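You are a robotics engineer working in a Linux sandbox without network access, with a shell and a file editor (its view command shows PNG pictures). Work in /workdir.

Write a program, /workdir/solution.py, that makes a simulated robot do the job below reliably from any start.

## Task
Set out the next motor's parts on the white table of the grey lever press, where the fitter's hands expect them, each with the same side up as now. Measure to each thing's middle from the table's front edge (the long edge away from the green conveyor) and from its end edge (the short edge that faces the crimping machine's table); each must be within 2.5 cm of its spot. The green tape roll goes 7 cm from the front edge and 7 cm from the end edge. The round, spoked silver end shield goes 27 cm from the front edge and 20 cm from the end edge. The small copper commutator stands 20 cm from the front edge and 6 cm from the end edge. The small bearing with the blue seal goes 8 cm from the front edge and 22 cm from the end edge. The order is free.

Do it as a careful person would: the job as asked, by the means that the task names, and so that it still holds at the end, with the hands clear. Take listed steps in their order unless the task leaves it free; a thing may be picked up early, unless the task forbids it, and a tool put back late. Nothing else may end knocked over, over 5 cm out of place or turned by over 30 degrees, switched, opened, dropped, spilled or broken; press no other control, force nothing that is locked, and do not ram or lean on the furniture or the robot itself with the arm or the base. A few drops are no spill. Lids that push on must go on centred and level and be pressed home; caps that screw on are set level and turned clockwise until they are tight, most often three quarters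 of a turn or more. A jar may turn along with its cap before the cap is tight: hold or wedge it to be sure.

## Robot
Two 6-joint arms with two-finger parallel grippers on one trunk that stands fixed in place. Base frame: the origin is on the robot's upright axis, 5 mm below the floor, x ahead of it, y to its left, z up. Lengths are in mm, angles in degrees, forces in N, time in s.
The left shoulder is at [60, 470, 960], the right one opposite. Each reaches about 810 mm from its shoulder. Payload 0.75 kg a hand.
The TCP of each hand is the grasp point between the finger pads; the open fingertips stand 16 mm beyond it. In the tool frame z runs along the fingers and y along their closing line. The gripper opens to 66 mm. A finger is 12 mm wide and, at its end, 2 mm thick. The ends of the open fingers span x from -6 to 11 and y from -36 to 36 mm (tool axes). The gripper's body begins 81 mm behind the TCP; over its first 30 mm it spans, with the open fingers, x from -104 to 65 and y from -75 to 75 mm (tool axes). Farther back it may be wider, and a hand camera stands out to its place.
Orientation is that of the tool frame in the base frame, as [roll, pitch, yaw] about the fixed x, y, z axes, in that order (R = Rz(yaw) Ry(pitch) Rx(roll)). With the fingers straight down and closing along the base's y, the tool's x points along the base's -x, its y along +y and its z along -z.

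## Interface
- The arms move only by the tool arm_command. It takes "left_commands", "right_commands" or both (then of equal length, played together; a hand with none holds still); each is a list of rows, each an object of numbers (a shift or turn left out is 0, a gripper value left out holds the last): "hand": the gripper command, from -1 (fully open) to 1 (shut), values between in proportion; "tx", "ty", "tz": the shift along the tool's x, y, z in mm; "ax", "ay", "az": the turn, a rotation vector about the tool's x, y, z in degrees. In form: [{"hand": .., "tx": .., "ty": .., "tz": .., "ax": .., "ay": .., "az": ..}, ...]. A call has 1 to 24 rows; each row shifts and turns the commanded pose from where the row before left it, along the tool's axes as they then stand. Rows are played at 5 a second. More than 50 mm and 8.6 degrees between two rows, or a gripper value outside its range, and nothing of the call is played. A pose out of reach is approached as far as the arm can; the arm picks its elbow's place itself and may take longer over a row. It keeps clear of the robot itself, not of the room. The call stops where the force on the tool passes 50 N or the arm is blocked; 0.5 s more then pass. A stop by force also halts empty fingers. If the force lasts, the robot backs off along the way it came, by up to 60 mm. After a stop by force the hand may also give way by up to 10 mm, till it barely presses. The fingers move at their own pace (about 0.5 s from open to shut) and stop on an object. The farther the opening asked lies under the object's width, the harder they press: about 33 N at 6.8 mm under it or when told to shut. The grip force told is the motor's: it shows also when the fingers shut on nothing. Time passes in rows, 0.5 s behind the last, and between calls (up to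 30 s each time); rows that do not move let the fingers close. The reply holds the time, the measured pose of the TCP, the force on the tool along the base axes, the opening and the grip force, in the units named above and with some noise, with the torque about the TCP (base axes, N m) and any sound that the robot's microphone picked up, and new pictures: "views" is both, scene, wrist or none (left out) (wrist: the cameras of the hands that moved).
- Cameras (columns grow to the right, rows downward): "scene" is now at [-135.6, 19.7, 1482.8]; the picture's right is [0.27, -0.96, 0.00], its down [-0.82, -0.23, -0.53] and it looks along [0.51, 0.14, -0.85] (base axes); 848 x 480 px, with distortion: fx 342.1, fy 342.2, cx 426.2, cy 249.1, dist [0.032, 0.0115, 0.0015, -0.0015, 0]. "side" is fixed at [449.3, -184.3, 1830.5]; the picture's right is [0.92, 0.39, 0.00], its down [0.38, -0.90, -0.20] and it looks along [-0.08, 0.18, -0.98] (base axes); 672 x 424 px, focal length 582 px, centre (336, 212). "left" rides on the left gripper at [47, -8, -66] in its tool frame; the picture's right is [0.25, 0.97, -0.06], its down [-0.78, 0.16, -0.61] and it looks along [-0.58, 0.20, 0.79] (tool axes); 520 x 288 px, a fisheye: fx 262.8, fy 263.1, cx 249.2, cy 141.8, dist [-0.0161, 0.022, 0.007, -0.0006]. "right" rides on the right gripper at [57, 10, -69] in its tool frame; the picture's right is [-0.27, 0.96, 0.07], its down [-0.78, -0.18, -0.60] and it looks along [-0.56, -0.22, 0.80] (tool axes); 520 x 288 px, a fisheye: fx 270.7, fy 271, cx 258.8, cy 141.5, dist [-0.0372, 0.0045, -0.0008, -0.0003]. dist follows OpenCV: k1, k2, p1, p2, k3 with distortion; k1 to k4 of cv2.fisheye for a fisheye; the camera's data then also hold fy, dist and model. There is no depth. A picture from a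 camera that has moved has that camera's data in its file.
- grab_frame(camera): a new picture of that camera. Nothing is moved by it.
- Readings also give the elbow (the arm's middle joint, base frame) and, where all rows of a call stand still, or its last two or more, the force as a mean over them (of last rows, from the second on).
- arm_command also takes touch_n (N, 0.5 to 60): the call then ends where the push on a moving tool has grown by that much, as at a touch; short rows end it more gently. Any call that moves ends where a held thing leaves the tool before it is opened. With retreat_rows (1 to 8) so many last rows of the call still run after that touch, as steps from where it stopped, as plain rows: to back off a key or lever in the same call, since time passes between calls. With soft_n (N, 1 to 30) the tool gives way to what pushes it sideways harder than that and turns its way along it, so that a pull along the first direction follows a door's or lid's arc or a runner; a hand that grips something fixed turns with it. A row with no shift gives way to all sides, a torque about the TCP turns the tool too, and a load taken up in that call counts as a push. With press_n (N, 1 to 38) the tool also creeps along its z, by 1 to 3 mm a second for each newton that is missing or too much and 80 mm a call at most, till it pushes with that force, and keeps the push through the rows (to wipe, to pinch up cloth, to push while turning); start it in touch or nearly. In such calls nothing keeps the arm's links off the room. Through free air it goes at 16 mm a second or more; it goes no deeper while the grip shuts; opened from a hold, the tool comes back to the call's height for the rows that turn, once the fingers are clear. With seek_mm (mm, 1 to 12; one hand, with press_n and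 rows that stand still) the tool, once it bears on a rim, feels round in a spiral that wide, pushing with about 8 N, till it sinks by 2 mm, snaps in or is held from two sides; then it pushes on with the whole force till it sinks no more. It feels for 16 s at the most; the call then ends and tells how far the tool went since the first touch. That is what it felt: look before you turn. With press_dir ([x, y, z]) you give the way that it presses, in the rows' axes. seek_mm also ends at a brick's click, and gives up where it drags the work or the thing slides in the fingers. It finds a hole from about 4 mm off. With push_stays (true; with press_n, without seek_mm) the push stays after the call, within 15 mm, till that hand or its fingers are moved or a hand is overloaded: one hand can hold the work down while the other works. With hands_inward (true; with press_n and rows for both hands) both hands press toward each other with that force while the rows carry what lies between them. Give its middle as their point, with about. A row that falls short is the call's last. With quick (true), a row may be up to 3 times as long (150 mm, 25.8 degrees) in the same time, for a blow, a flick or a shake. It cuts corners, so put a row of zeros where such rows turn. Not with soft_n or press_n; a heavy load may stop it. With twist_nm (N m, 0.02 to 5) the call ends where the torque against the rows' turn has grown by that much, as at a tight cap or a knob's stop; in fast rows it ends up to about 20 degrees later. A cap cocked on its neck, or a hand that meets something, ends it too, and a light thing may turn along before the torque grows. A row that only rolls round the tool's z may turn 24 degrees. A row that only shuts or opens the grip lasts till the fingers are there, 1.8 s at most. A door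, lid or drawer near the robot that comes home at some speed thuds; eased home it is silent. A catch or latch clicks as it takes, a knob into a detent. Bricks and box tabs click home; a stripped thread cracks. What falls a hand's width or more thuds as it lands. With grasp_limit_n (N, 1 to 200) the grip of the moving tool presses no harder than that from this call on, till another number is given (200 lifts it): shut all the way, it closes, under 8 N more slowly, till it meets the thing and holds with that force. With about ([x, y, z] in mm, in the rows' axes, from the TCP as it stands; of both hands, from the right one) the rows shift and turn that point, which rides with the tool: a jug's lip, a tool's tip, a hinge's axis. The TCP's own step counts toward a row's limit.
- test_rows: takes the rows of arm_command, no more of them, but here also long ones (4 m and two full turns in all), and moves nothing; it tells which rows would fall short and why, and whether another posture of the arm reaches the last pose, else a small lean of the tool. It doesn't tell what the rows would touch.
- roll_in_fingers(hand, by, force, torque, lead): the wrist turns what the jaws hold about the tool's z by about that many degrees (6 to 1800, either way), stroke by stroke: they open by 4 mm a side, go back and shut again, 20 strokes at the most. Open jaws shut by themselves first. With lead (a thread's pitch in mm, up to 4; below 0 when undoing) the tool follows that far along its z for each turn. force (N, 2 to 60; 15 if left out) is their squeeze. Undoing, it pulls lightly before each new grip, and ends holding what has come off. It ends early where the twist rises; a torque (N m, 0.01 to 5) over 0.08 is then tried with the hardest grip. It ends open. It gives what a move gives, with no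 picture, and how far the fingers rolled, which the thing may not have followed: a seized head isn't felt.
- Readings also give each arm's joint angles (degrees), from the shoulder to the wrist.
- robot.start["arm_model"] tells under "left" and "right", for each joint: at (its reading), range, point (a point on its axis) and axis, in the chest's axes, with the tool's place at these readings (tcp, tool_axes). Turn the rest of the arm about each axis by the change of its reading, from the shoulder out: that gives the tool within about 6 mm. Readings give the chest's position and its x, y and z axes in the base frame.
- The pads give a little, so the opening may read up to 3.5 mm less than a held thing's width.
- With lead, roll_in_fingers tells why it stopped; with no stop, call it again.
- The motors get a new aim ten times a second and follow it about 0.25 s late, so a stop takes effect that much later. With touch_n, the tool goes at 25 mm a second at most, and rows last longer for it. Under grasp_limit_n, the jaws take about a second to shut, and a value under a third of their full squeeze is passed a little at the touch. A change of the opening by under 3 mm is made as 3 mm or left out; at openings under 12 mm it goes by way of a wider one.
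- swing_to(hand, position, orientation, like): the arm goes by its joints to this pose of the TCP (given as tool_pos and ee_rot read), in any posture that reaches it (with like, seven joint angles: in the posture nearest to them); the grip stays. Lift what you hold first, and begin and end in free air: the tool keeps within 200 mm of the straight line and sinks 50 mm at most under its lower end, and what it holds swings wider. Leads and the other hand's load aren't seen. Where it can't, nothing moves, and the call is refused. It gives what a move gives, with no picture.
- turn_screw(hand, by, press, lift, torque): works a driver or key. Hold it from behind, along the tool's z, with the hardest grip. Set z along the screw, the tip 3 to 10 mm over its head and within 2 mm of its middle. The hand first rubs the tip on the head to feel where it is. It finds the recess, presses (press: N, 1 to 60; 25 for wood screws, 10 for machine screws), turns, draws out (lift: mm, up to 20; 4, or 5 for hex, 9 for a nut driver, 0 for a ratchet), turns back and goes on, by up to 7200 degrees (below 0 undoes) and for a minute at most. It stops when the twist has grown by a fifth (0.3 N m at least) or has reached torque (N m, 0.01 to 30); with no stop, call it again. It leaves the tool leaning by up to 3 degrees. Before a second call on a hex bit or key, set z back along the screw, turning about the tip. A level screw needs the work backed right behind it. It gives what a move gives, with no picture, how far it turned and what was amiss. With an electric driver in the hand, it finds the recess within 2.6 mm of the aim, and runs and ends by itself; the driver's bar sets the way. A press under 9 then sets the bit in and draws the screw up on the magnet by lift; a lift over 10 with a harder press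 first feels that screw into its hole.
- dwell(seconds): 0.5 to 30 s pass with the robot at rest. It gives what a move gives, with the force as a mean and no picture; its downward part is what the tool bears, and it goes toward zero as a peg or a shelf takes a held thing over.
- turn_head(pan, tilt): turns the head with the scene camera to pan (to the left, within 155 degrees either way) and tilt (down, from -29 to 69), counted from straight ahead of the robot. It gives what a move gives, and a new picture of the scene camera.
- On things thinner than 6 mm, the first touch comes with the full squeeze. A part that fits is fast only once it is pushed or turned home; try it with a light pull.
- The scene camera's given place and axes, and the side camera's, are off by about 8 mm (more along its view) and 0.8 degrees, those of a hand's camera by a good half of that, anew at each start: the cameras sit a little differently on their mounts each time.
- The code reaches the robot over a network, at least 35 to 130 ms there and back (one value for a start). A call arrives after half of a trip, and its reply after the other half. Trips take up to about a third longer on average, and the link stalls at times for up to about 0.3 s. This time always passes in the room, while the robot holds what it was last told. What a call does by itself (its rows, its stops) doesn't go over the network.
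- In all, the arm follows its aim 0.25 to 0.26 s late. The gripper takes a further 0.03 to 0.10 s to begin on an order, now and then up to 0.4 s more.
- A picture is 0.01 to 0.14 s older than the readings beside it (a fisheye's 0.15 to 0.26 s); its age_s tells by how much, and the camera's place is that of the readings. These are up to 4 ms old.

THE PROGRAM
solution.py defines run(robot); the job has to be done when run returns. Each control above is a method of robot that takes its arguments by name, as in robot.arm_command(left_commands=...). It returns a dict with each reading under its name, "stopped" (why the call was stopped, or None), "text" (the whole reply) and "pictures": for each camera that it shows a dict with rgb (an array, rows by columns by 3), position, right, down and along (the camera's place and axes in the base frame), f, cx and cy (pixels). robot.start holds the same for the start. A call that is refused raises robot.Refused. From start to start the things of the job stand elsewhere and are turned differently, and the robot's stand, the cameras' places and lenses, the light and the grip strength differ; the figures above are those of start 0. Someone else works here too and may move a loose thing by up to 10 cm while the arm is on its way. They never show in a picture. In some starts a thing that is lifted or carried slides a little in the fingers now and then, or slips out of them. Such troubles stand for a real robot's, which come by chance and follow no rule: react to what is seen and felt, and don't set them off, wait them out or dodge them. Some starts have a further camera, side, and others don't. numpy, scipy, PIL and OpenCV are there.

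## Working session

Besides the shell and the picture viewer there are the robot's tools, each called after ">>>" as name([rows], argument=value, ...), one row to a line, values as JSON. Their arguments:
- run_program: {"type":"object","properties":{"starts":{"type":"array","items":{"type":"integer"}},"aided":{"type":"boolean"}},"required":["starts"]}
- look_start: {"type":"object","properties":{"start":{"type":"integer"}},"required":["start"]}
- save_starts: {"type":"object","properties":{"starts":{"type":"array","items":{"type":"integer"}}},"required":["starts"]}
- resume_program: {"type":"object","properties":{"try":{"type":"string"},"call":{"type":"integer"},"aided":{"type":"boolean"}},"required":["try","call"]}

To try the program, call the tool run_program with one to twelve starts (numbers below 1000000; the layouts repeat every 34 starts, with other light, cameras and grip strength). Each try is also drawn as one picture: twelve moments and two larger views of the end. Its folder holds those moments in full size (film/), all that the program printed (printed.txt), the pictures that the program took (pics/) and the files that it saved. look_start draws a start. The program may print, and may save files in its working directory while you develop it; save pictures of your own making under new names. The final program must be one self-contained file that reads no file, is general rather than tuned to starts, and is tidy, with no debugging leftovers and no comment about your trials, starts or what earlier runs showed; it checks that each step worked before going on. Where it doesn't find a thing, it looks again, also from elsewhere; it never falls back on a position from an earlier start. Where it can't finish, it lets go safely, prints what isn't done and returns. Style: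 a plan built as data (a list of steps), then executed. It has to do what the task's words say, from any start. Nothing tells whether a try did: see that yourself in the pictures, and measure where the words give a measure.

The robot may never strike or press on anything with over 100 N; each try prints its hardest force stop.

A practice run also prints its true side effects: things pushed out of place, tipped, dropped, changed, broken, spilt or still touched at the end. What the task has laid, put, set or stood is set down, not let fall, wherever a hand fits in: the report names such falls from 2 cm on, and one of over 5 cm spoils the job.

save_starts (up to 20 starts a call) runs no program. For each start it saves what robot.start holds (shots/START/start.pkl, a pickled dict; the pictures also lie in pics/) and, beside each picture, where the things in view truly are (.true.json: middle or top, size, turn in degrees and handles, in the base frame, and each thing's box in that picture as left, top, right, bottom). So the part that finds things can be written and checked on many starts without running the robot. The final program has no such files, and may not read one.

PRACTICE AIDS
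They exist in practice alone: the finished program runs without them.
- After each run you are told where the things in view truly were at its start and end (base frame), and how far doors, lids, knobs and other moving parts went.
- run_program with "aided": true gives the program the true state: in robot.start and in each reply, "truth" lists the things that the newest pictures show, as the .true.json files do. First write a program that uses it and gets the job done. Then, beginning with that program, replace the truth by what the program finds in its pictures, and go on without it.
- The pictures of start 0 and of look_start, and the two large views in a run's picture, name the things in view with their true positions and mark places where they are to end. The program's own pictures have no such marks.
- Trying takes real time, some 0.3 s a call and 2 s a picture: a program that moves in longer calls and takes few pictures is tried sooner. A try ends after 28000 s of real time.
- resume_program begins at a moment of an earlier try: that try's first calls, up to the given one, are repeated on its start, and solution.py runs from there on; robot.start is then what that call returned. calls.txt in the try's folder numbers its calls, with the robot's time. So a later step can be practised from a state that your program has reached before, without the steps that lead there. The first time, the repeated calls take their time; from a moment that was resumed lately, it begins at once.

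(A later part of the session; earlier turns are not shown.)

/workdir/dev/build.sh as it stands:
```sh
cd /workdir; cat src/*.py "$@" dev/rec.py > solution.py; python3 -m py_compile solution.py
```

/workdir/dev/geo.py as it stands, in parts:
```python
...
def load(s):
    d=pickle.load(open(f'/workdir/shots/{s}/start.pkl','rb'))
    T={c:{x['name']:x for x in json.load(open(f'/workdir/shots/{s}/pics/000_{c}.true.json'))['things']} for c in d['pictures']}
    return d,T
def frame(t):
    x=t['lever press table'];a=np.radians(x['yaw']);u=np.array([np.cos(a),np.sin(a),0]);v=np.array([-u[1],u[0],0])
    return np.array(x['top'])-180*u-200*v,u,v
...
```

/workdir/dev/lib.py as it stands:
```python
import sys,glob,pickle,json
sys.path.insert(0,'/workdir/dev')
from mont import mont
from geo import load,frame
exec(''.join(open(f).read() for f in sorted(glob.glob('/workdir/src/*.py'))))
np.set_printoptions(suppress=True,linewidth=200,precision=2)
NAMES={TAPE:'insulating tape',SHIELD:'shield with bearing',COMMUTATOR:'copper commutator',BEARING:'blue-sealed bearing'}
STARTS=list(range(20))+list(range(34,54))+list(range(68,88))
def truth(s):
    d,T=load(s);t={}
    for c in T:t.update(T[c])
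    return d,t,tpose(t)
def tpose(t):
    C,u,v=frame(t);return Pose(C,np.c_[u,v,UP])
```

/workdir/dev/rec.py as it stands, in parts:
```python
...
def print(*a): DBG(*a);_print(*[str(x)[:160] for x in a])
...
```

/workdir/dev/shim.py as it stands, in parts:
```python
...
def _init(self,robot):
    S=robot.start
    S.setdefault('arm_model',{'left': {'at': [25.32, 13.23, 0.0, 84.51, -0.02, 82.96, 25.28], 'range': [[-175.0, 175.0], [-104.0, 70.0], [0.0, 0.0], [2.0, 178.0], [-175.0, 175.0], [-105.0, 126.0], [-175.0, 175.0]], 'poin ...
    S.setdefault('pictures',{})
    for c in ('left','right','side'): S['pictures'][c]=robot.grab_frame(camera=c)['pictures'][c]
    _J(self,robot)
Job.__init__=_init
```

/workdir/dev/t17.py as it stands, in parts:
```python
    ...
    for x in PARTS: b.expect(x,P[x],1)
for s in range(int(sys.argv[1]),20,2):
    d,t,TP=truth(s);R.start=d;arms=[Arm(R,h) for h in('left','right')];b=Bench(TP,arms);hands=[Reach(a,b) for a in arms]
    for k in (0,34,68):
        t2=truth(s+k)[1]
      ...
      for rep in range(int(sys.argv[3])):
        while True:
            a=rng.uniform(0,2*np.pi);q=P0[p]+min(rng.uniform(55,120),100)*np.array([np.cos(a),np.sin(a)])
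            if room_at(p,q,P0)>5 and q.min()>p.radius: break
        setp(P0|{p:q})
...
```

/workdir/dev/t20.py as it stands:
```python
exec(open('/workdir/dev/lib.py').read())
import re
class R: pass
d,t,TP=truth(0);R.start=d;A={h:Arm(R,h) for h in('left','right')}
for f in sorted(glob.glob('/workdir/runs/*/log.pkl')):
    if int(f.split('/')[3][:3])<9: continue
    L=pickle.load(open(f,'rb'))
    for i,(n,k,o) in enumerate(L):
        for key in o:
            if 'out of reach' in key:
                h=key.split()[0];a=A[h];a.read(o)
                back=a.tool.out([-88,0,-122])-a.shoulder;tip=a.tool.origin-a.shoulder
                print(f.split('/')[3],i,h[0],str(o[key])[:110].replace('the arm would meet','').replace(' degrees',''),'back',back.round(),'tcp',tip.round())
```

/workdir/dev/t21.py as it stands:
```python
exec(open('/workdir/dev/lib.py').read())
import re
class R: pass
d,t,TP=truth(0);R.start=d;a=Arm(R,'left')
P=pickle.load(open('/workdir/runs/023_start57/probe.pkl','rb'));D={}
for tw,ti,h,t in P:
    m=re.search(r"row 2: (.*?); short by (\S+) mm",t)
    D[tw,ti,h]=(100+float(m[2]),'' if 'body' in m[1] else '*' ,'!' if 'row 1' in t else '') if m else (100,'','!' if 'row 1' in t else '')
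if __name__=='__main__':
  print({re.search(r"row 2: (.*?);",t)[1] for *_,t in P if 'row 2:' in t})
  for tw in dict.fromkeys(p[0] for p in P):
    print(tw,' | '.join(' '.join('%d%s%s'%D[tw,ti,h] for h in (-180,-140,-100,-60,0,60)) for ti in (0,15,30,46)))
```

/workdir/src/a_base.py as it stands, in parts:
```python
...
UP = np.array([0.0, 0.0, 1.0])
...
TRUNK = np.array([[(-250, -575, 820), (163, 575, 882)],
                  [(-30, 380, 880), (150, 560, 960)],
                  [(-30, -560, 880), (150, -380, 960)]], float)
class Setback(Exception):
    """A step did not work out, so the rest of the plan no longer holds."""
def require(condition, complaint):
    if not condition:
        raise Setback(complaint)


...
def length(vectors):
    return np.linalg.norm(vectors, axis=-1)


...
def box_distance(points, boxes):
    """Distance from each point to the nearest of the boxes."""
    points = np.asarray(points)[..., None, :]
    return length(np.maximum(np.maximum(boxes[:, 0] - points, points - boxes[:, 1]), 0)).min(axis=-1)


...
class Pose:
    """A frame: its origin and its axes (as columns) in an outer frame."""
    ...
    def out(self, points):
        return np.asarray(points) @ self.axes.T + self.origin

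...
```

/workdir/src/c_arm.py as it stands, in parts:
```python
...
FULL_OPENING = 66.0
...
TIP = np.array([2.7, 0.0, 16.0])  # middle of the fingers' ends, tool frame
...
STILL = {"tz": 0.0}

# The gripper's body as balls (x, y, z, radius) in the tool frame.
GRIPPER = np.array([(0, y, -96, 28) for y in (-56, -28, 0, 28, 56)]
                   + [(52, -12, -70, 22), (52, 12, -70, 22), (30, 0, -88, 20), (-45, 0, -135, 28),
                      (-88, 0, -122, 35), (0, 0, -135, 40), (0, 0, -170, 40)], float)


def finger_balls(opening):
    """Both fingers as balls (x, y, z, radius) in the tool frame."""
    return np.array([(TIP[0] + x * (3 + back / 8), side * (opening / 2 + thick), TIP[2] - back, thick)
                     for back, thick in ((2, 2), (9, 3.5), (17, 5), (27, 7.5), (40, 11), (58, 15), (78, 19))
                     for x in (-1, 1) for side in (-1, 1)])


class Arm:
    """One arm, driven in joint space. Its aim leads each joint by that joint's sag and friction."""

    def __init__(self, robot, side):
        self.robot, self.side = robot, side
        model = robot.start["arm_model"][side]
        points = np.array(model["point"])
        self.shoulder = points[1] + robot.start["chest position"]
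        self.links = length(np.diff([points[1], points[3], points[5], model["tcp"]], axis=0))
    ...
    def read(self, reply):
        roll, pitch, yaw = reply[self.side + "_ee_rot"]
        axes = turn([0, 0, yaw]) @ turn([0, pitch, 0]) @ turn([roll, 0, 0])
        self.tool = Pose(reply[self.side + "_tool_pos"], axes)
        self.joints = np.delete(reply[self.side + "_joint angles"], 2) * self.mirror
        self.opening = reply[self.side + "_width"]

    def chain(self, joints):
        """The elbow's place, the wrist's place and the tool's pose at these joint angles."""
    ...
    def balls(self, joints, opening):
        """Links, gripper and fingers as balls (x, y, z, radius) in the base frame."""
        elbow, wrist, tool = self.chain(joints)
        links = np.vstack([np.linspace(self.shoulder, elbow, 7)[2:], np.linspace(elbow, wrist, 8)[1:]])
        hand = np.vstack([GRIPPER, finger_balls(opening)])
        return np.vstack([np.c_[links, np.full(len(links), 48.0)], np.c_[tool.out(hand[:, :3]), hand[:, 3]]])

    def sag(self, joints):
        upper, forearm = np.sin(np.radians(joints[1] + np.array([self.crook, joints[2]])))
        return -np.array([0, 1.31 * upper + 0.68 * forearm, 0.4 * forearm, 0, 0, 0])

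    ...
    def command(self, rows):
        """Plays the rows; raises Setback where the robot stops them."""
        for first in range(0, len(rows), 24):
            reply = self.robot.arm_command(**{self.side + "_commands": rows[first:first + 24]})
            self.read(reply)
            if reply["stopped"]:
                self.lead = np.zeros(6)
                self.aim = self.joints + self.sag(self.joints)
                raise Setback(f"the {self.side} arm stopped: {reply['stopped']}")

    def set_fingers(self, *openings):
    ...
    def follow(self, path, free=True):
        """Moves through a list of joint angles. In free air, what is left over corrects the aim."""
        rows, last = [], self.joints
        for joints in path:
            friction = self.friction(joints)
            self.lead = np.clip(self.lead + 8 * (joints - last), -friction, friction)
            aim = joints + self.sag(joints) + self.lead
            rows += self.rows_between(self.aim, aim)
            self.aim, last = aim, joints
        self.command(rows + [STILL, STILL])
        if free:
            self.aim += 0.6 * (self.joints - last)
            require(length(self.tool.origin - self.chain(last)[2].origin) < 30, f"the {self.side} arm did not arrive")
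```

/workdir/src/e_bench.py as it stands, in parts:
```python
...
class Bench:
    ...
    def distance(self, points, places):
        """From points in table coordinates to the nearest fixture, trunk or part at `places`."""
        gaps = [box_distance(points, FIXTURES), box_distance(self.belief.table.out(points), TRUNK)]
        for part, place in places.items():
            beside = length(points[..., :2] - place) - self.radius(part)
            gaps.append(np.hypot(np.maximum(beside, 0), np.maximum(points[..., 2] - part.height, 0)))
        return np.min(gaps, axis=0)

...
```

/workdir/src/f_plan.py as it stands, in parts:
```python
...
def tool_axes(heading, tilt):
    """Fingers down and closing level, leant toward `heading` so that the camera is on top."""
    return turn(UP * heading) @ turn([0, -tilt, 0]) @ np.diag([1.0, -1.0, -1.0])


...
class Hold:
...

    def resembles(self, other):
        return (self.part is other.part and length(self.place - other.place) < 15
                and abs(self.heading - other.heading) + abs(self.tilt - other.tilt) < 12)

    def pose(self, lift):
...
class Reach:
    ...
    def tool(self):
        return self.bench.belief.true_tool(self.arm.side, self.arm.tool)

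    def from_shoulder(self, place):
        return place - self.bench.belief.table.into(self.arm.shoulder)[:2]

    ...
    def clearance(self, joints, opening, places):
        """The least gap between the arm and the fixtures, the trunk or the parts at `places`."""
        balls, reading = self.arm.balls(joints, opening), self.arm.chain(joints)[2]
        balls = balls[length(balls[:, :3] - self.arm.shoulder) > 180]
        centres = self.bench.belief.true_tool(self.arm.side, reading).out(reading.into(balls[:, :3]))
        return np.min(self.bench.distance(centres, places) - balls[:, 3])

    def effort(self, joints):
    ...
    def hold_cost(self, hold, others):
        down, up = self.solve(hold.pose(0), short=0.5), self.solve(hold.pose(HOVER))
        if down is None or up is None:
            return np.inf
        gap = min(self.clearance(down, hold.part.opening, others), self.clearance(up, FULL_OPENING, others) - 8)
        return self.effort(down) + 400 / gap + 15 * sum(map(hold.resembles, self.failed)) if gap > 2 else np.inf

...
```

```bash
cd /workdir && cat > dev/t22.py <<'E'
__name__='x';exec(open('/workdir/dev/t21.py').read())
K=[k for k in D if not D[k][2] and not D[k][1]];rs=np.arange(100,330,2.)
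hand=np.vstack([GRIPPER,finger_balls(66)])
C=np.array([[Pose([r,0,h],tool_axes(tw,ti)).out(hand[:,:3]) for r in rs] for tw,ti,h in K])
true=np.array([D[k][0] for k in K])
plate=(box_distance(C+a.shoulder,TRUNK[:1])-hand[:,3]).min(-1)
allb=(box_distance(C+a.shoulder,TRUNK)-hand[:,3]).min(-1)
def lim(g): return np.array([rs[np.where(x<2)[0].max()]+2 if (x<2).any() else 100 for x in g])
def post(rho,top): return (np.hypot(length(C[...,:2]),np.maximum(C[...,2]-top,0))-rho-hand[:,3]).min(-1)
low=np.array([k[2]<=-60 for k in K])
for rho in (60,66,72,78):
  for top in (0,30,60):
    e=lim(np.minimum(allb,post(rho,top)))-true;print(rho,top,np.percentile(e[low],[0,3,10,50,90,100]),np.percentile(e[~low],[0,10,50,100]))
e=lim(np.minimum(allb,post(72,30)))-true;E=dict(zip(K,e))
for tw in (354,335,320,300,270,240,210,180):
    print(tw,' | '.join(' '.join('%3.0f'%E.get((tw,ti,h),np.nan) for h in (-180,-140,-100,-60,0,60)) for ti in (0,15,30,46)))
E
python3 dev/t22.py
```

```text
60 0 [-26.   -13.26  -8.     8.    43.1   90.  ] [-11.   0.   6.  97.]
60 30 [-26.   -13.26  -8.     8.    45.1   90.  ] [ 0.  0. 18. 97.]
60 60 [-26.   -13.26  -8.     8.    46.    90.  ] [  0.   0.  32. 106.]
66 0 [-26.   -13.26  -8.     8.    43.1   90.  ] [-11.    0.   11.5  97. ]
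66 30 [-26.   -13.26  -8.     8.    46.    90.  ] [  0.    0.   23.5 100. ]
66 60 [-26.   -13.26  -8.     8.    46.    90.  ] [  0.   2.  34. 114.]
72 0 [-26.   -13.26  -8.     8.    45.1   90.  ] [-11.   0.  16.  97.]
72 30 [-26.   -13.26  -8.     8.    46.    90.  ] [  0.   0.  26. 108.]
72 60 [-26.   -13.26  -8.     8.    46.    90.  ] [  0.  10.  38. 122.]
78 0 [-26.   -13.26  -8.     8.    46.    90.  ] [-9.  0. 16. 97.]
78 30 [-26.   -13.26  -8.     8.    46.    90.  ] [  0.   0.  31. 118.]
78 60 [-26.   -13.26  -8.     8.    46.    90.  ] [  0.  16.  48. 130.]
354   7  30  59  62  46   0 |   7   6  41  65 104   0 | nan   9  10  44  78 nan | nan nan nan nan  71 nan
335   1  23  55  54  26   0 |   0   2  49  55  78   0 |  -4   6  11  62  94  36 |  -5  -1  11  15  97 108
320   6  28  35  24  24   0 |  16  15  54  60  40   0 |  -7  29  33  90  42  14 |  -8  -2  39  46  81  32
300   0   3  12  26  36   6 |   4   2  17  32  48  12 |  -9   1  14  38  55  20 |  -8  -2  10  43  52  34
270   3  -1  15  22  40  12 |   3  -4  13  22  40  12 |  -2   0  12  22  38  14 |  -3   9  12  28  40  16
240  -2   2   7  20  40  10 |  -6   0   0  12  34  10 |  -8   0  -2   7  32  10 |  -8  -5  -2  -1  34  10
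210   9  14  19  29  38   0 |   1   1   6  -1  22   0 |  -9 -13  -8 -13  24   0 | -26 -16  -7 -10  24 nan
180   8  22  42  46  40   0 |  13  19  26  14  14   0 |   5  -8  -1 -13   8   0 | -22 -16  -7  -9 nan nan
```

```bash
cd /workdir && python3 - <<'E'
s=open('dev/t22.py').read();s=s[:s.index('for rho in')].replace('finger_balls(66)])','finger_balls(66),(0,0,-200,48)])')
s+='''
for m in (0,6,10):
 for rho in (50,60,70):
  for top in (0,30):
    e=lim(np.minimum(plate-m,post(rho,top)))-true;print(m,rho,top,np.percentile(e[low],[0,3,10,50,90,100]),np.percentile(e[~low],[0,10,50,100]))
for g in (np.minimum(plate-6,post(60,30)),allb-6):
  E=dict(zip(K,lim(g)-true));print()
  for tw in (354,335,320,300,270,240,210,180):
    print(tw,' | '.join(' '.join('%3.0f'%E.get((tw,ti,h),np.nan) for h in (-180,-140,-100,-60,0)) for ti in (0,15,30)))
'''
open('dev/t23.py','w').write(s)
E
python3 dev/t23.py
```

```text
0 50 0 [-53.   -37.13 -27.1   -2.5   11.2   39.  ] [-21.   0.   0.  37.]
0 50 30 [-53.   -37.13 -26.    -2.    13.1   41.  ] [-11.   0.   0.  74.]
0 60 0 [-39.  -34.  -18.1  -1.   16.   45. ] [-11.   0.   0.  54.]
0 60 30 [-39.  -34.  -18.1   0.   17.1  53. ] [ 0.  0.  2. 88.]
0 70 0 [-32.  -27.  -15.1   1.   24.1  57. ] [-11.   0.   0.  72.]
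0 70 30 [-32.   -26.13 -15.1    1.    26.    63.  ] [  0.   0.  16. 106.]
6 50 0 [-23. -10.  -2.   5.  19.  45.] [-21.   0.   0.  37.]
6 50 30 [-23. -10.  -2.   6.  22.  45.] [-11.   0.   0.  74.]
6 60 0 [-20.    -9.13  -2.     6.    22.    45.  ] [-11.   0.   0.  54.]
6 60 30 [-20.    -9.13  -2.     6.    25.    53.  ] [ 0.  0.  2. 88.]
6 70 0 [-20.    -7.26  -1.     7.    27.1   57.  ] [-11.   0.   0.  72.]
6 70 30 [-20.    -7.26  -1.     8.    30.    63.  ] [  0.   0.  16. 106.]
10 50 0 [-19.    -8.26   2.    10.    23.    49.  ] [-21.   0.   0.  37.]
10 50 30 [-19.    -8.26   2.    10.    26.    49.  ] [-11.   0.   0.  74.]
10 60 0 [-16.    -5.13   2.    10.    26.    49.  ] [-11.   0.   0.  54.]
10 60 30 [-16.    -5.13   2.9   11.    27.    53.  ] [ 0.  0.  2. 88.]
10 70 0 [-16.    -3.13   3.    11.    33.    57.  ] [-11.   0.   0.  72.]
10 70 30 [-16.    -3.13   3.    12.    33.    63.  ] [  0.   0.  16. 106.]

354  15   0  37  50  18 |  13  10  11  53  88 | nan  15   4  14  66
335   9 -15  25  40   0 |   6   6   5  37  60 |   2  12   5  14  78
320  14   4   3   8   8 |  22  17   0  20  26 |  -1  35  25  18  26
300   6   9   6   8  24 |  10   8   3  14  36 |  -1   9   2  18  39
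270   9   5   3   6  26 |   9   2   3   6  26 |   4   8   6   4  26
240   4   8   3   2  28 |   0   6   4   4  16 |  -2   6   4   5   6
210  15  20   7   1  24 |   7  11   6   1   2 |  -3  -7  -2  -1   0
180  14  30  10  18  26 |  19  29   4   2   0 |  11  -2  -1  -1   0

354  15  36  67   4  10 |  13  12  47  71  14 | nan  15  16  50 -44
335   9  29  63  26  22 |   6   8  55  69  26 |   2  12  17  68  12
320  14  34  43  28  30 |  22  21  60  74  34 |  -1  35  39  96  18
300   6   9  18  32  38 |  10   8  23  38  42 |  -1   9  20  48  39
270   9   5  21  28  42 |   9   2  19  28  44 |   4   8  18  30  46
240   4   8  13  26  42 |   0   6   6  18  40 |  -2   6   4  13  40
210  15  20  25  35  30 |   7  11  12   9  30 |  -3  -7  -2  -1  30
180  14  30  48  54  12 |  19  29  32  24  12 |  11  -2   5  -1  14
```

```bash
cd /workdir && python3 - <<'E'
def sub(f,a,b):
    s=open(f).read();assert s.count(a)==1,(f,a,s.count(a));open(f,'w').write(s.replace(a,b))
c='src/c_arm.py';f='src/f_plan.py'
sub(c,'''    def sag(self, joints):''','''    def body_gap(self, tool):
        """How much nearer to its trunk or this shoulder the robot would let the gripper come."""
        centres, post = tool.out(GRIPPER[:, :3]), np.array([[self.shoulder - 80 * UP, self.shoulder]])
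        gaps = np.minimum(box_distance(centres, TRUNK[:1]) - 13, box_distance(centres, post) - 70)
        return np.min(gaps - GRIPPER[:, 3])

    def sag(self, joints):''')
sub(c,'''        """Plays the rows; raises Setback where the robot stops them."""''','''        """Plays the rows and tells whether all were within reach; raises Setback where the robot stops them."""''')
sub(c,'''            if reply["stopped"]:
''','''            if reply["stopped"] or "out of reach" in reply["text"]:
''')
sub(c,'''                raise Setback(f"the {self.side} arm stopped: {reply['stopped']}")
''','''                require(not reply["stopped"], f"the {self.side} arm stopped: {reply['stopped']}")
                return False
        return True
''')
sub(c,'''        self.command(rows + [STILL, STILL])
        if free:
            self.aim += 0.6 * (self.joints - last)
            require(length(self.tool.origin - self.chain(last)[2].origin) < 30, f"the {self.side} arm did not arrive")
''','''        if self.command(rows + [STILL, STILL]) and free:
            self.aim += 0.6 * (self.joints - last)
        if free:
            require(length(self.tool.origin - self.chain(last)[2].origin) < 30, f"the {self.side} arm did not arrive")
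''')
sub(f,'''        return np.min(self.bench.distance(centres, places) - balls[:, 3])
''','''        room = np.min(self.bench.distance(centres, places) - balls[:, 3])
        return min(room, 3 * self.arm.body_gap(reading))  # the robot knows its own body best, so less will do there
''')
sub(f,'''    def resembles(self, other):
        return (self.part is other.part and length(self.place - other.place) < 15
                and abs(self.heading - other.heading) + abs(self.tilt - other.tilt) < 12)
''','''    def likeness(self, other):
        """From 1 for the same hold down to 0 for quite another."""
        angle = abs((self.heading - other.heading + 180) % 360 - 180) + abs(self.tilt - other.tilt)
        return max(1 - angle / 40, 0) if self.part is other.part and length(self.place - other.place) < 15 else 0
''')
sub(f,'15 * sum(map(hold.resembles','20 * sum(map(hold.likeness')
s=open('dev/t22.py').read();s=s[:s.index('for rho in')]+'''
g=np.array([[3*a.body_gap(Pose(a.shoulder+[r,0,h],tool_axes(tw,ti))) for r in rs] for tw,ti,h in K]);e=lim(g)-true
print(np.percentile(e[low],[0,3,10,50,90,100]),[(k,int(x)) for k,x in zip(K,e) if x<2 and D[k][0]>125])
'''
open('dev/t23.py','w').write(s)
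E
python3 dev/t23.py; ls shots | tr '\n' ' '; grep -E "take|put off|see scene" runs/022_start56/dbg.txt | cut -c1-150 | head -12
```

```text
[-52.   -38.26 -25.3    9.    33.    55.  ] [((335, 0, -140), -5), ((320, 0, -140), -4), ((320, 0, -100), 1), ((320, 0, -60), 0), ((320, 15, -100), 0), ((300, 0, -100), -14), ((300, 0, -60), 0), ((300, 15, -100), -7), ((270, 0, -100), -7), ((270, 15, -100), -13), ((270, 30, -100), -22), ((270, 30, -60), -4), ((270, 46, -100), -38), ((270, 46, -60), -20), ((240, 0, -140), 0), ((240, 0, -100), -19), ((240, 0, -60), -8), ((240, 15, -140), -2), ((240, 15, -100), -36), ((240, 15, -60), -28), ((240, 30, -180), 0), ((240, 30, -100), -46), ((240, 30, -60), -35), ((240, 46, -180), -2), ((240, 46, -140), 1), ((240, 46, -100), -52), ((240, 46, -60), -41), ((210, 0, -100), -3), ((210, 15, -100), -14), ((210, 15, -60), -13), ((210, 30, -140), -5), ((210, 30, -100), -36), ((210, 30, -60), -33), ((210, 46, -180), -18), ((210, 46, -140), -28), ((210, 46, -100), -45), ((210, 46, -60), -34), ((180, 30, -100), -25), ((180, 46, -180), -10), ((180, 46, -140), -20), ((180, 46, -100), -29), ((150, 0, -100), -2), ((150, 15, -100), -13), ((150, 15, -60), -10), ((150, 30, -140), -7), ((150, 30, -100), -35), ((150, 30, -60), -30), ((150, 46, -180), -18), ((150, 46, -140), -28), ((150, 46, -100), -44), ((150, 46, -60), -32), ((120, 0, -100), -14), ((120, 0, -60), -4), ((120, 15, -140), 1), ((120, 15, -100), -33), ((120, 15, -60), -24), ((120, 30, -180), -1), ((120, 30, -100), -40), ((120, 30, -60), -32), ((120, 46, -180), -2), ((120, 46, -140), 1), ((120, 46, -100), -49), ((120, 46, -60), -36), ((90, 0, -100), -7), ((90, 15, -100), -9), ((90, 30, -100), -20), ((90, 30, -60), -2), ((90, 46, -100), -11), ((90, 46, -60), -12), ((60, 0, -140), -1), ((60, 0, -100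), -19), ((60, 0, -60), -5), ((60, 15, -100), -7), ((40, 0, -140), -6), ((40, 0, -100), -2), ((40, 0, -60), -1), ((40, 15, -100), -3)]
0 1 10 11 12 13 14 15 16 17 18 19 2 3 34 35 36 37 38 39 4 40 41 42 43 44 45 46 47 48 49 5 50 51 52 53 6 68 69 7 70 71 72 73 74 75 76 77 78 79 8 80 81 82 83 84 85 86 87 9 [7]    see scene t[187.8 361.6]x0.982 c[264.8  84. ]x0.994 e[219.9 173. ]x1.000 b[108.6 193. ]x1.000 T [232.2 188.6 786.4  -1.9]
[19] take left tape roll [200.8 361.1] tilt 0 tw 90 120 miss [-0.   0.3 -0.2]
[32]   put off by [  2.7 -10.4]
[40] take left commutator [275.3  83.1] tilt 15 tw 150 180 miss [1.5 0.9 0.3]
[52]   put off by [-0.7  3.6]
[60] take left end shield [232.  170.5] tilt 0 tw 150 150 miss [-2.  -0.4  4.8]
[72]   put off by [ 1.6 -1.6]
[80] take left blue-sealed bearing [120.7 190.6] tilt 8 tw 210 210 miss [-0.5  0.2  1.9]
[92]   put off by [-1.2 -1.8]
[94]    see scene t[72.4 58.8]x0.938 c[ 58.7 202.5]x1.049 e[197.9 268.2]x1.004 b[222.9  76.6]x1.007 T [211.4 195.7 788.9  -1.7]
```

>>> save_starts(starts=[20,21,22,23,24,25,26,54,55,56,57,58,59,60])

```text
shots/20: start.pkl, pics/000_scene.true.json, pics/000_right.true.json, pics/000_left.true.json, pics/000_side.true.json
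shots/21: start.pkl, pics/000_scene.true.json, pics/000_right.true.json, pics/000_left.true.json, pics/000_side.true.json
shots/22: start.pkl, pics/000_scene.true.json, pics/000_right.true.json, pics/000_left.true.json, pics/000_side.true.json
shots/23: start.pkl, pics/000_scene.true.json, pics/000_right.true.json, pics/000_left.true.json, pics/000_side.true.json
shots/24: start.pkl, pics/000_scene.true.json, pics/000_right.true.json, pics/000_left.true.json, pics/000_side.true.json
shots/25: start.pkl, pics/000_scene.true.json, pics/000_right.true.json, pics/000_left.true.json, pics/000_side.true.json
shots/26: start.pkl, pics/000_scene.true.json, pics/000_right.true.json, pics/000_left.true.json, pics/000_side.true.json
shots/54: start.pkl, pics/000_scene.true.json, pics/000_right.true.json, pics/000_left.true.json, pics/000_side.true.json
shots/55: start.pkl, pics/000_scene.true.json, pics/000_right.true.json, pics/000_left.true.json, pics/000_side.true.json
shots/56: start.pkl, pics/000_scene.true.json, pics/000_right.true.json, pics/000_left.true.json, pics/000_side.true.json
shots/57: start.pkl, pics/000_scene.true.json, pics/000_right.true.json, pics/000_left.true.json, pics/000_side.true.json
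shots/58: start.pkl, pics/000_scene.true.json, pics/000_right.true.json, pics/000_left.true.json, pics/000_side.true.json
shots/59: start.pkl, pics/000_scene.true.json, pics/000_right.true.json, pics/000_left.true.json, pics/000_side.true.json
shots/60: start.pkl, pics/000_scene.true.json, pics/000_right.true.json, pics/000_left.true.json, pics/000_side.true.json
```

```bash
cd /workdir && python3 - <<'E'
def sub(f,a,b):
    s=open(f).read();assert s.count(a)==1,(f,a,s.count(a));open(f,'w').write(s.replace(a,b))
sub('src/c_arm.py','(0, 0, -170, 40)], float)','(0, 0, -170, 40), (0, 0, -200, 48)], float)')
sub('src/c_arm.py','np.linspace(elbow, wrist, 8)[1:]]','np.linspace(elbow, wrist, 8)[1:-1]]')
sub('src/c_arm.py',"# The gripper's body as balls","# The gripper's body and the wrist as balls")
sub('src/c_arm.py',"TRUNK[:1]) - 13","TRUNK[:1]) - 14")
s=open('dev/t17.py').read().replace('range(int(sys.argv[1]),20,2)','range(int(sys.argv[1]),27,2)').replace('for k in (0,34,68):','for k in (0,34,68)[:3-(s>19)]:')
open('dev/t17.py','w').write(s)
# near-body variant: only moves that end close to a shoulder or the trunk
s=s.replace('''        while True:
            a=rng''','''        for _ in range(300):
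            a=rng''').replace('q.min()>p.radius: break','''q.min()>p.radius and (min(length(H.from_shoulder(q)) for H in hands)<215 or TP.out(np.r_[q,0])[0]<250): break
        else: break''')
open('dev/t24.py','w').write(s)
E
python3 dev/t23.py | cut -c1-900; (timeout 550 python3 dev/t24.py 0 1 5 > /tmp/a0.txt & timeout 550 python3 dev/t24.py 1 1 5 > /tmp/a1.txt; wait); cat /tmp/a0.txt /tmp/a1.txt
```

```text
[-52.   -38.26 -25.1    9.5   33.1   55.  ] [((335, 0, -140), -5), ((320, 0, -140), -2), ((320, 0, -100), 1), ((320, 0, -60), 0), ((320, 15, -100), 0), ((300, 0, -100), -14), ((300, 0, -60), 0), ((300, 15, -100), -7), ((270, 0, -100), -7), ((270, 15, -100), -13), ((270, 30, -100), -22), ((270, 30, -60), -4), ((270, 46, -100), -38), ((270, 46, -60), -20), ((240, 0, -100), -19), ((240, 0, -60), -8), ((240, 15, -140), 0), ((240, 15, -100), -36), ((240, 15, -60), -28), ((240, 30, -100), -46), ((240, 30, -60), -35), ((240, 46, -180), -2), ((240, 46, -140), 1), ((240, 46, -100), -52), ((240, 46, -60), -41), ((210, 0, -100), -3), ((210, 15, -100), -14), ((210, 15, -60), -13), ((210, 30, -140), -3), ((210, 30, -100), -36), ((210, 30, -60), -33), ((210, 46, -180), -18), ((210, 46, -140), -26), ((210, 46, -100), -45), ((210, 46, -60), -34), ((180, 30, -100), -25), ((180, 46, -180), -10), ((180, 46
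bad 0 of 35 slides 0
bad 0 of 20 slides 0
```

```bash
cd /workdir && python3 - <<'E'
def sub(f,a,b):
    s=open(f).read();assert s.count(a)==1,(f,a,s.count(a));open(f,'w').write(s.replace(a,b))
sub('src/c_arm.py','''        centres, post = tool.out(GRIPPER[:, :3]), np''','''        hand = np.vstack([GRIPPER, finger_balls(FULL_OPENING)])
        centres, post = tool.out(hand[:, :3]), np''')
sub('src/c_arm.py','gaps - GRIPPER[:, 3]','gaps - hand[:, 3]')
sub('src/c_arm.py','would let the gripper come','would let the hand come')
s=open('src/c_arm.py').read()
s=s.replace('np.vstack([GRIPPER, finger_balls(FULL_OPENING)])','hand_balls(FULL_OPENING)').replace('np.vstack([GRIPPER, finger_balls(opening)])','hand_balls(opening)')
i,j=s.index('def finger_balls'),s.index('class Arm')
s=s[:i]+'''def hand_balls(opening):
    """The gripper with both fingers as balls (x, y, z, radius) in the tool frame."""
    fingers = [(TIP[0] + x * (3 + back / 8), side * (opening / 2 + thick), TIP[2] - back, thick)
               for back, thick in ((2, 2), (9, 3.5), (17, 5), (27, 7.5), (40, 11), (58, 15), (78, 19))
               for x in (-1, 1) for side in (-1, 1)]
    return np.vstack([GRIPPER, fingers])


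'''+s[j:]
open('src/c_arm.py','w').write(s)
E
sed -i 's/np.vstack(\[GRIPPER,finger_balls(66)\])/hand_balls(66)/' dev/t23.py; python3 dev/t23.py | cut -c1-600; (timeout 570 python3 dev/t24.py 0 2 10 > /tmp/a0.txt & timeout 570 python3 dev/t24.py 1 2 16 > /tmp/a1.txt; wait); cat /tmp/a0.txt /tmp/a1.txt
```

```text
[-12.    -1.13   5.    14.    33.1   55.  ] [((335, 0, -140), -5), ((210, 30, -140), 1), ((210, 46, -180), -12), ((210, 46, -140), -2), ((180, 46, -180), -10), ((180, 46, -140), -2), ((150, 30, -140), -1), ((150, 46, -180), -12), ((150, 46, -140), -2)]
bad 0 of 70 slides 0
bad 0 of 64 slides 0
```

```bash
cd /workdir && sh dev/build.sh dev/shim.py && python3 -c "
import pickle;print(list(pickle.load(open('runs/022_start57/log.pkl','rb'))[0][2]['pictures']))"; python3 - <<'E'
s=open('/workdir/dev/shim.py').read()
s=s.replace("    for c in ('left','right','side'): S['pictures'][c]=robot.grab_frame(camera=c)['pictures'][c]\n","    for c in ('left','right','side'):\n        try: S['pictures'][c]=robot.grab_frame(camera=c)['pictures'][c]\n        except Exception: pass\n")
open('/workdir/dev/shim.py','w').write(s)
E
sh dev/build.sh dev/shim.py
```

```text
['scene', 'right', 'left', 'side']
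```

>>> resume_program(try="runs/022_start57", call=38)

```text
start 57: the program ran to its end; ended at 216 s after 94 calls; force stops 0; side effects: none; picture: runs/025_start57/film.png
truly, at the start (base frame, mm): insulating tape middle [503.0, -345.0, 786.0], turned -2.0 degrees; lever press table top [387.0, -339.0, 777.0], turned -91.0 degrees; shield with bearing middle [326.0, -459.0, 787.0], turned 179.0 degrees; copper commutator middle [280.0, -345.0, 788.0], turned -8.0 degrees; blue-sealed bearing middle [371.0, -328.0, 782.0], turned 74.0 degrees; lever press ram middle [404.0, -609.0, 1042.0], slid to -0.0 (shut 0.0, open 60.0); press-fit bearing middle [326.0, -459.0, 801.0], slid to 0.0 (shut 0.0, open 9.0); lever press lever middle [490.0, -675.0, 1245.0], turned to -0.0 degrees (shut 0.0, open 100.0)
truly, at the end (base frame, mm): insulating tape middle [265.0, -229.0, 786.0], turned 1.0 degrees; lever press table top [387.0, -339.0, 777.0], turned -91.0 degrees; shield with bearing middle [461.0, -362.0, 787.0], turned -172.0 degrees; copper commutator middle [391.0, -220.0, 788.0], turned 22.0 degrees; blue-sealed bearing middle [270.0, -378.0, 782.0], turned -34.0 degrees; lever press ram middle [404.0, -609.0, 1042.0], slid to -0.0 (shut 0.0, open 60.0); press-fit bearing middle [461.0, -362.0, 801.0], slid to 0.0 (shut 0.0, open 9.0); lever press lever middle [490.0, -675.0, 1245.0], turned to -0.0 degrees (shut 0.0, open 100.0)
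truly, parts that move: lever press ram slides from 0 (shut) to 60 (open) mm: -0 at the start, -0 to -0 on the way, -0 at the end; press-fit bearing slides from 0 (shut) to 9 (open) mm: 0 at the start, 0 to 0 on the way, 0 at the end; lever press lever turns from 0 (shut) to 100 (open) degrees: -0 at the start, -0 to -0 on the way, -0 at the end
```

```bash
cd /workdir && grep -h -E "take |put off" runs/024*/dbg.txt | cut -c1-110; python3 dev/t20.py | grep -v 022_start57; (timeout 500 python3 dev/t17.py 0 3 2 > /tmp/a0.txt & timeout 500 python3 dev/t17.py 1 3 2 > /tmp/a1.txt; wait); cat /tmp/a0.txt /tmp/a1.txt
```

```text
bad 0 of 122 slides 2
7 e [301. 101.] [309. 200.] room 11 dist [769, 760] ['e']  23.9 rb
11 t [170. 285.] [266. 314.] room 73 dist [764, 842] ['t', 'e']  39.2 lc rb
bad 2 of 114 slides 0grep: runs/024*/dbg.txt: No such file or directory
```

```bash
cd /workdir && grep -h -E "take |put off" runs/025*/dbg.txt | cut -c1-110; sh dev/build.sh; mkdir -p dev/src_v026; cp src/*.py dev/src_v026/
```

```text
[19] take right tape roll [66.7 73.5] tilt 0 tw 180 180 miss [0.  0.4 0.8]
[31]   put off by [0.9 3. ]
[39] take right commutator [279.   55.9] tilt 15 tw 150 150 miss [ 0.1 -0.8 -0.4]
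[52]   put off by [-0.3 -0.5]
[60] take right end shield [299.7 136.2] tilt 0 tw 240 240 miss [-0.6 -0.7 -0.2]
[72]   put off by [0.6 1.2]
[80] take right blue-sealed bearing [166.5 180.1] tilt 8 tw 320 210 miss [-1.  -0.2  1.4]
[92]   put off by [0.1 0. ]
```

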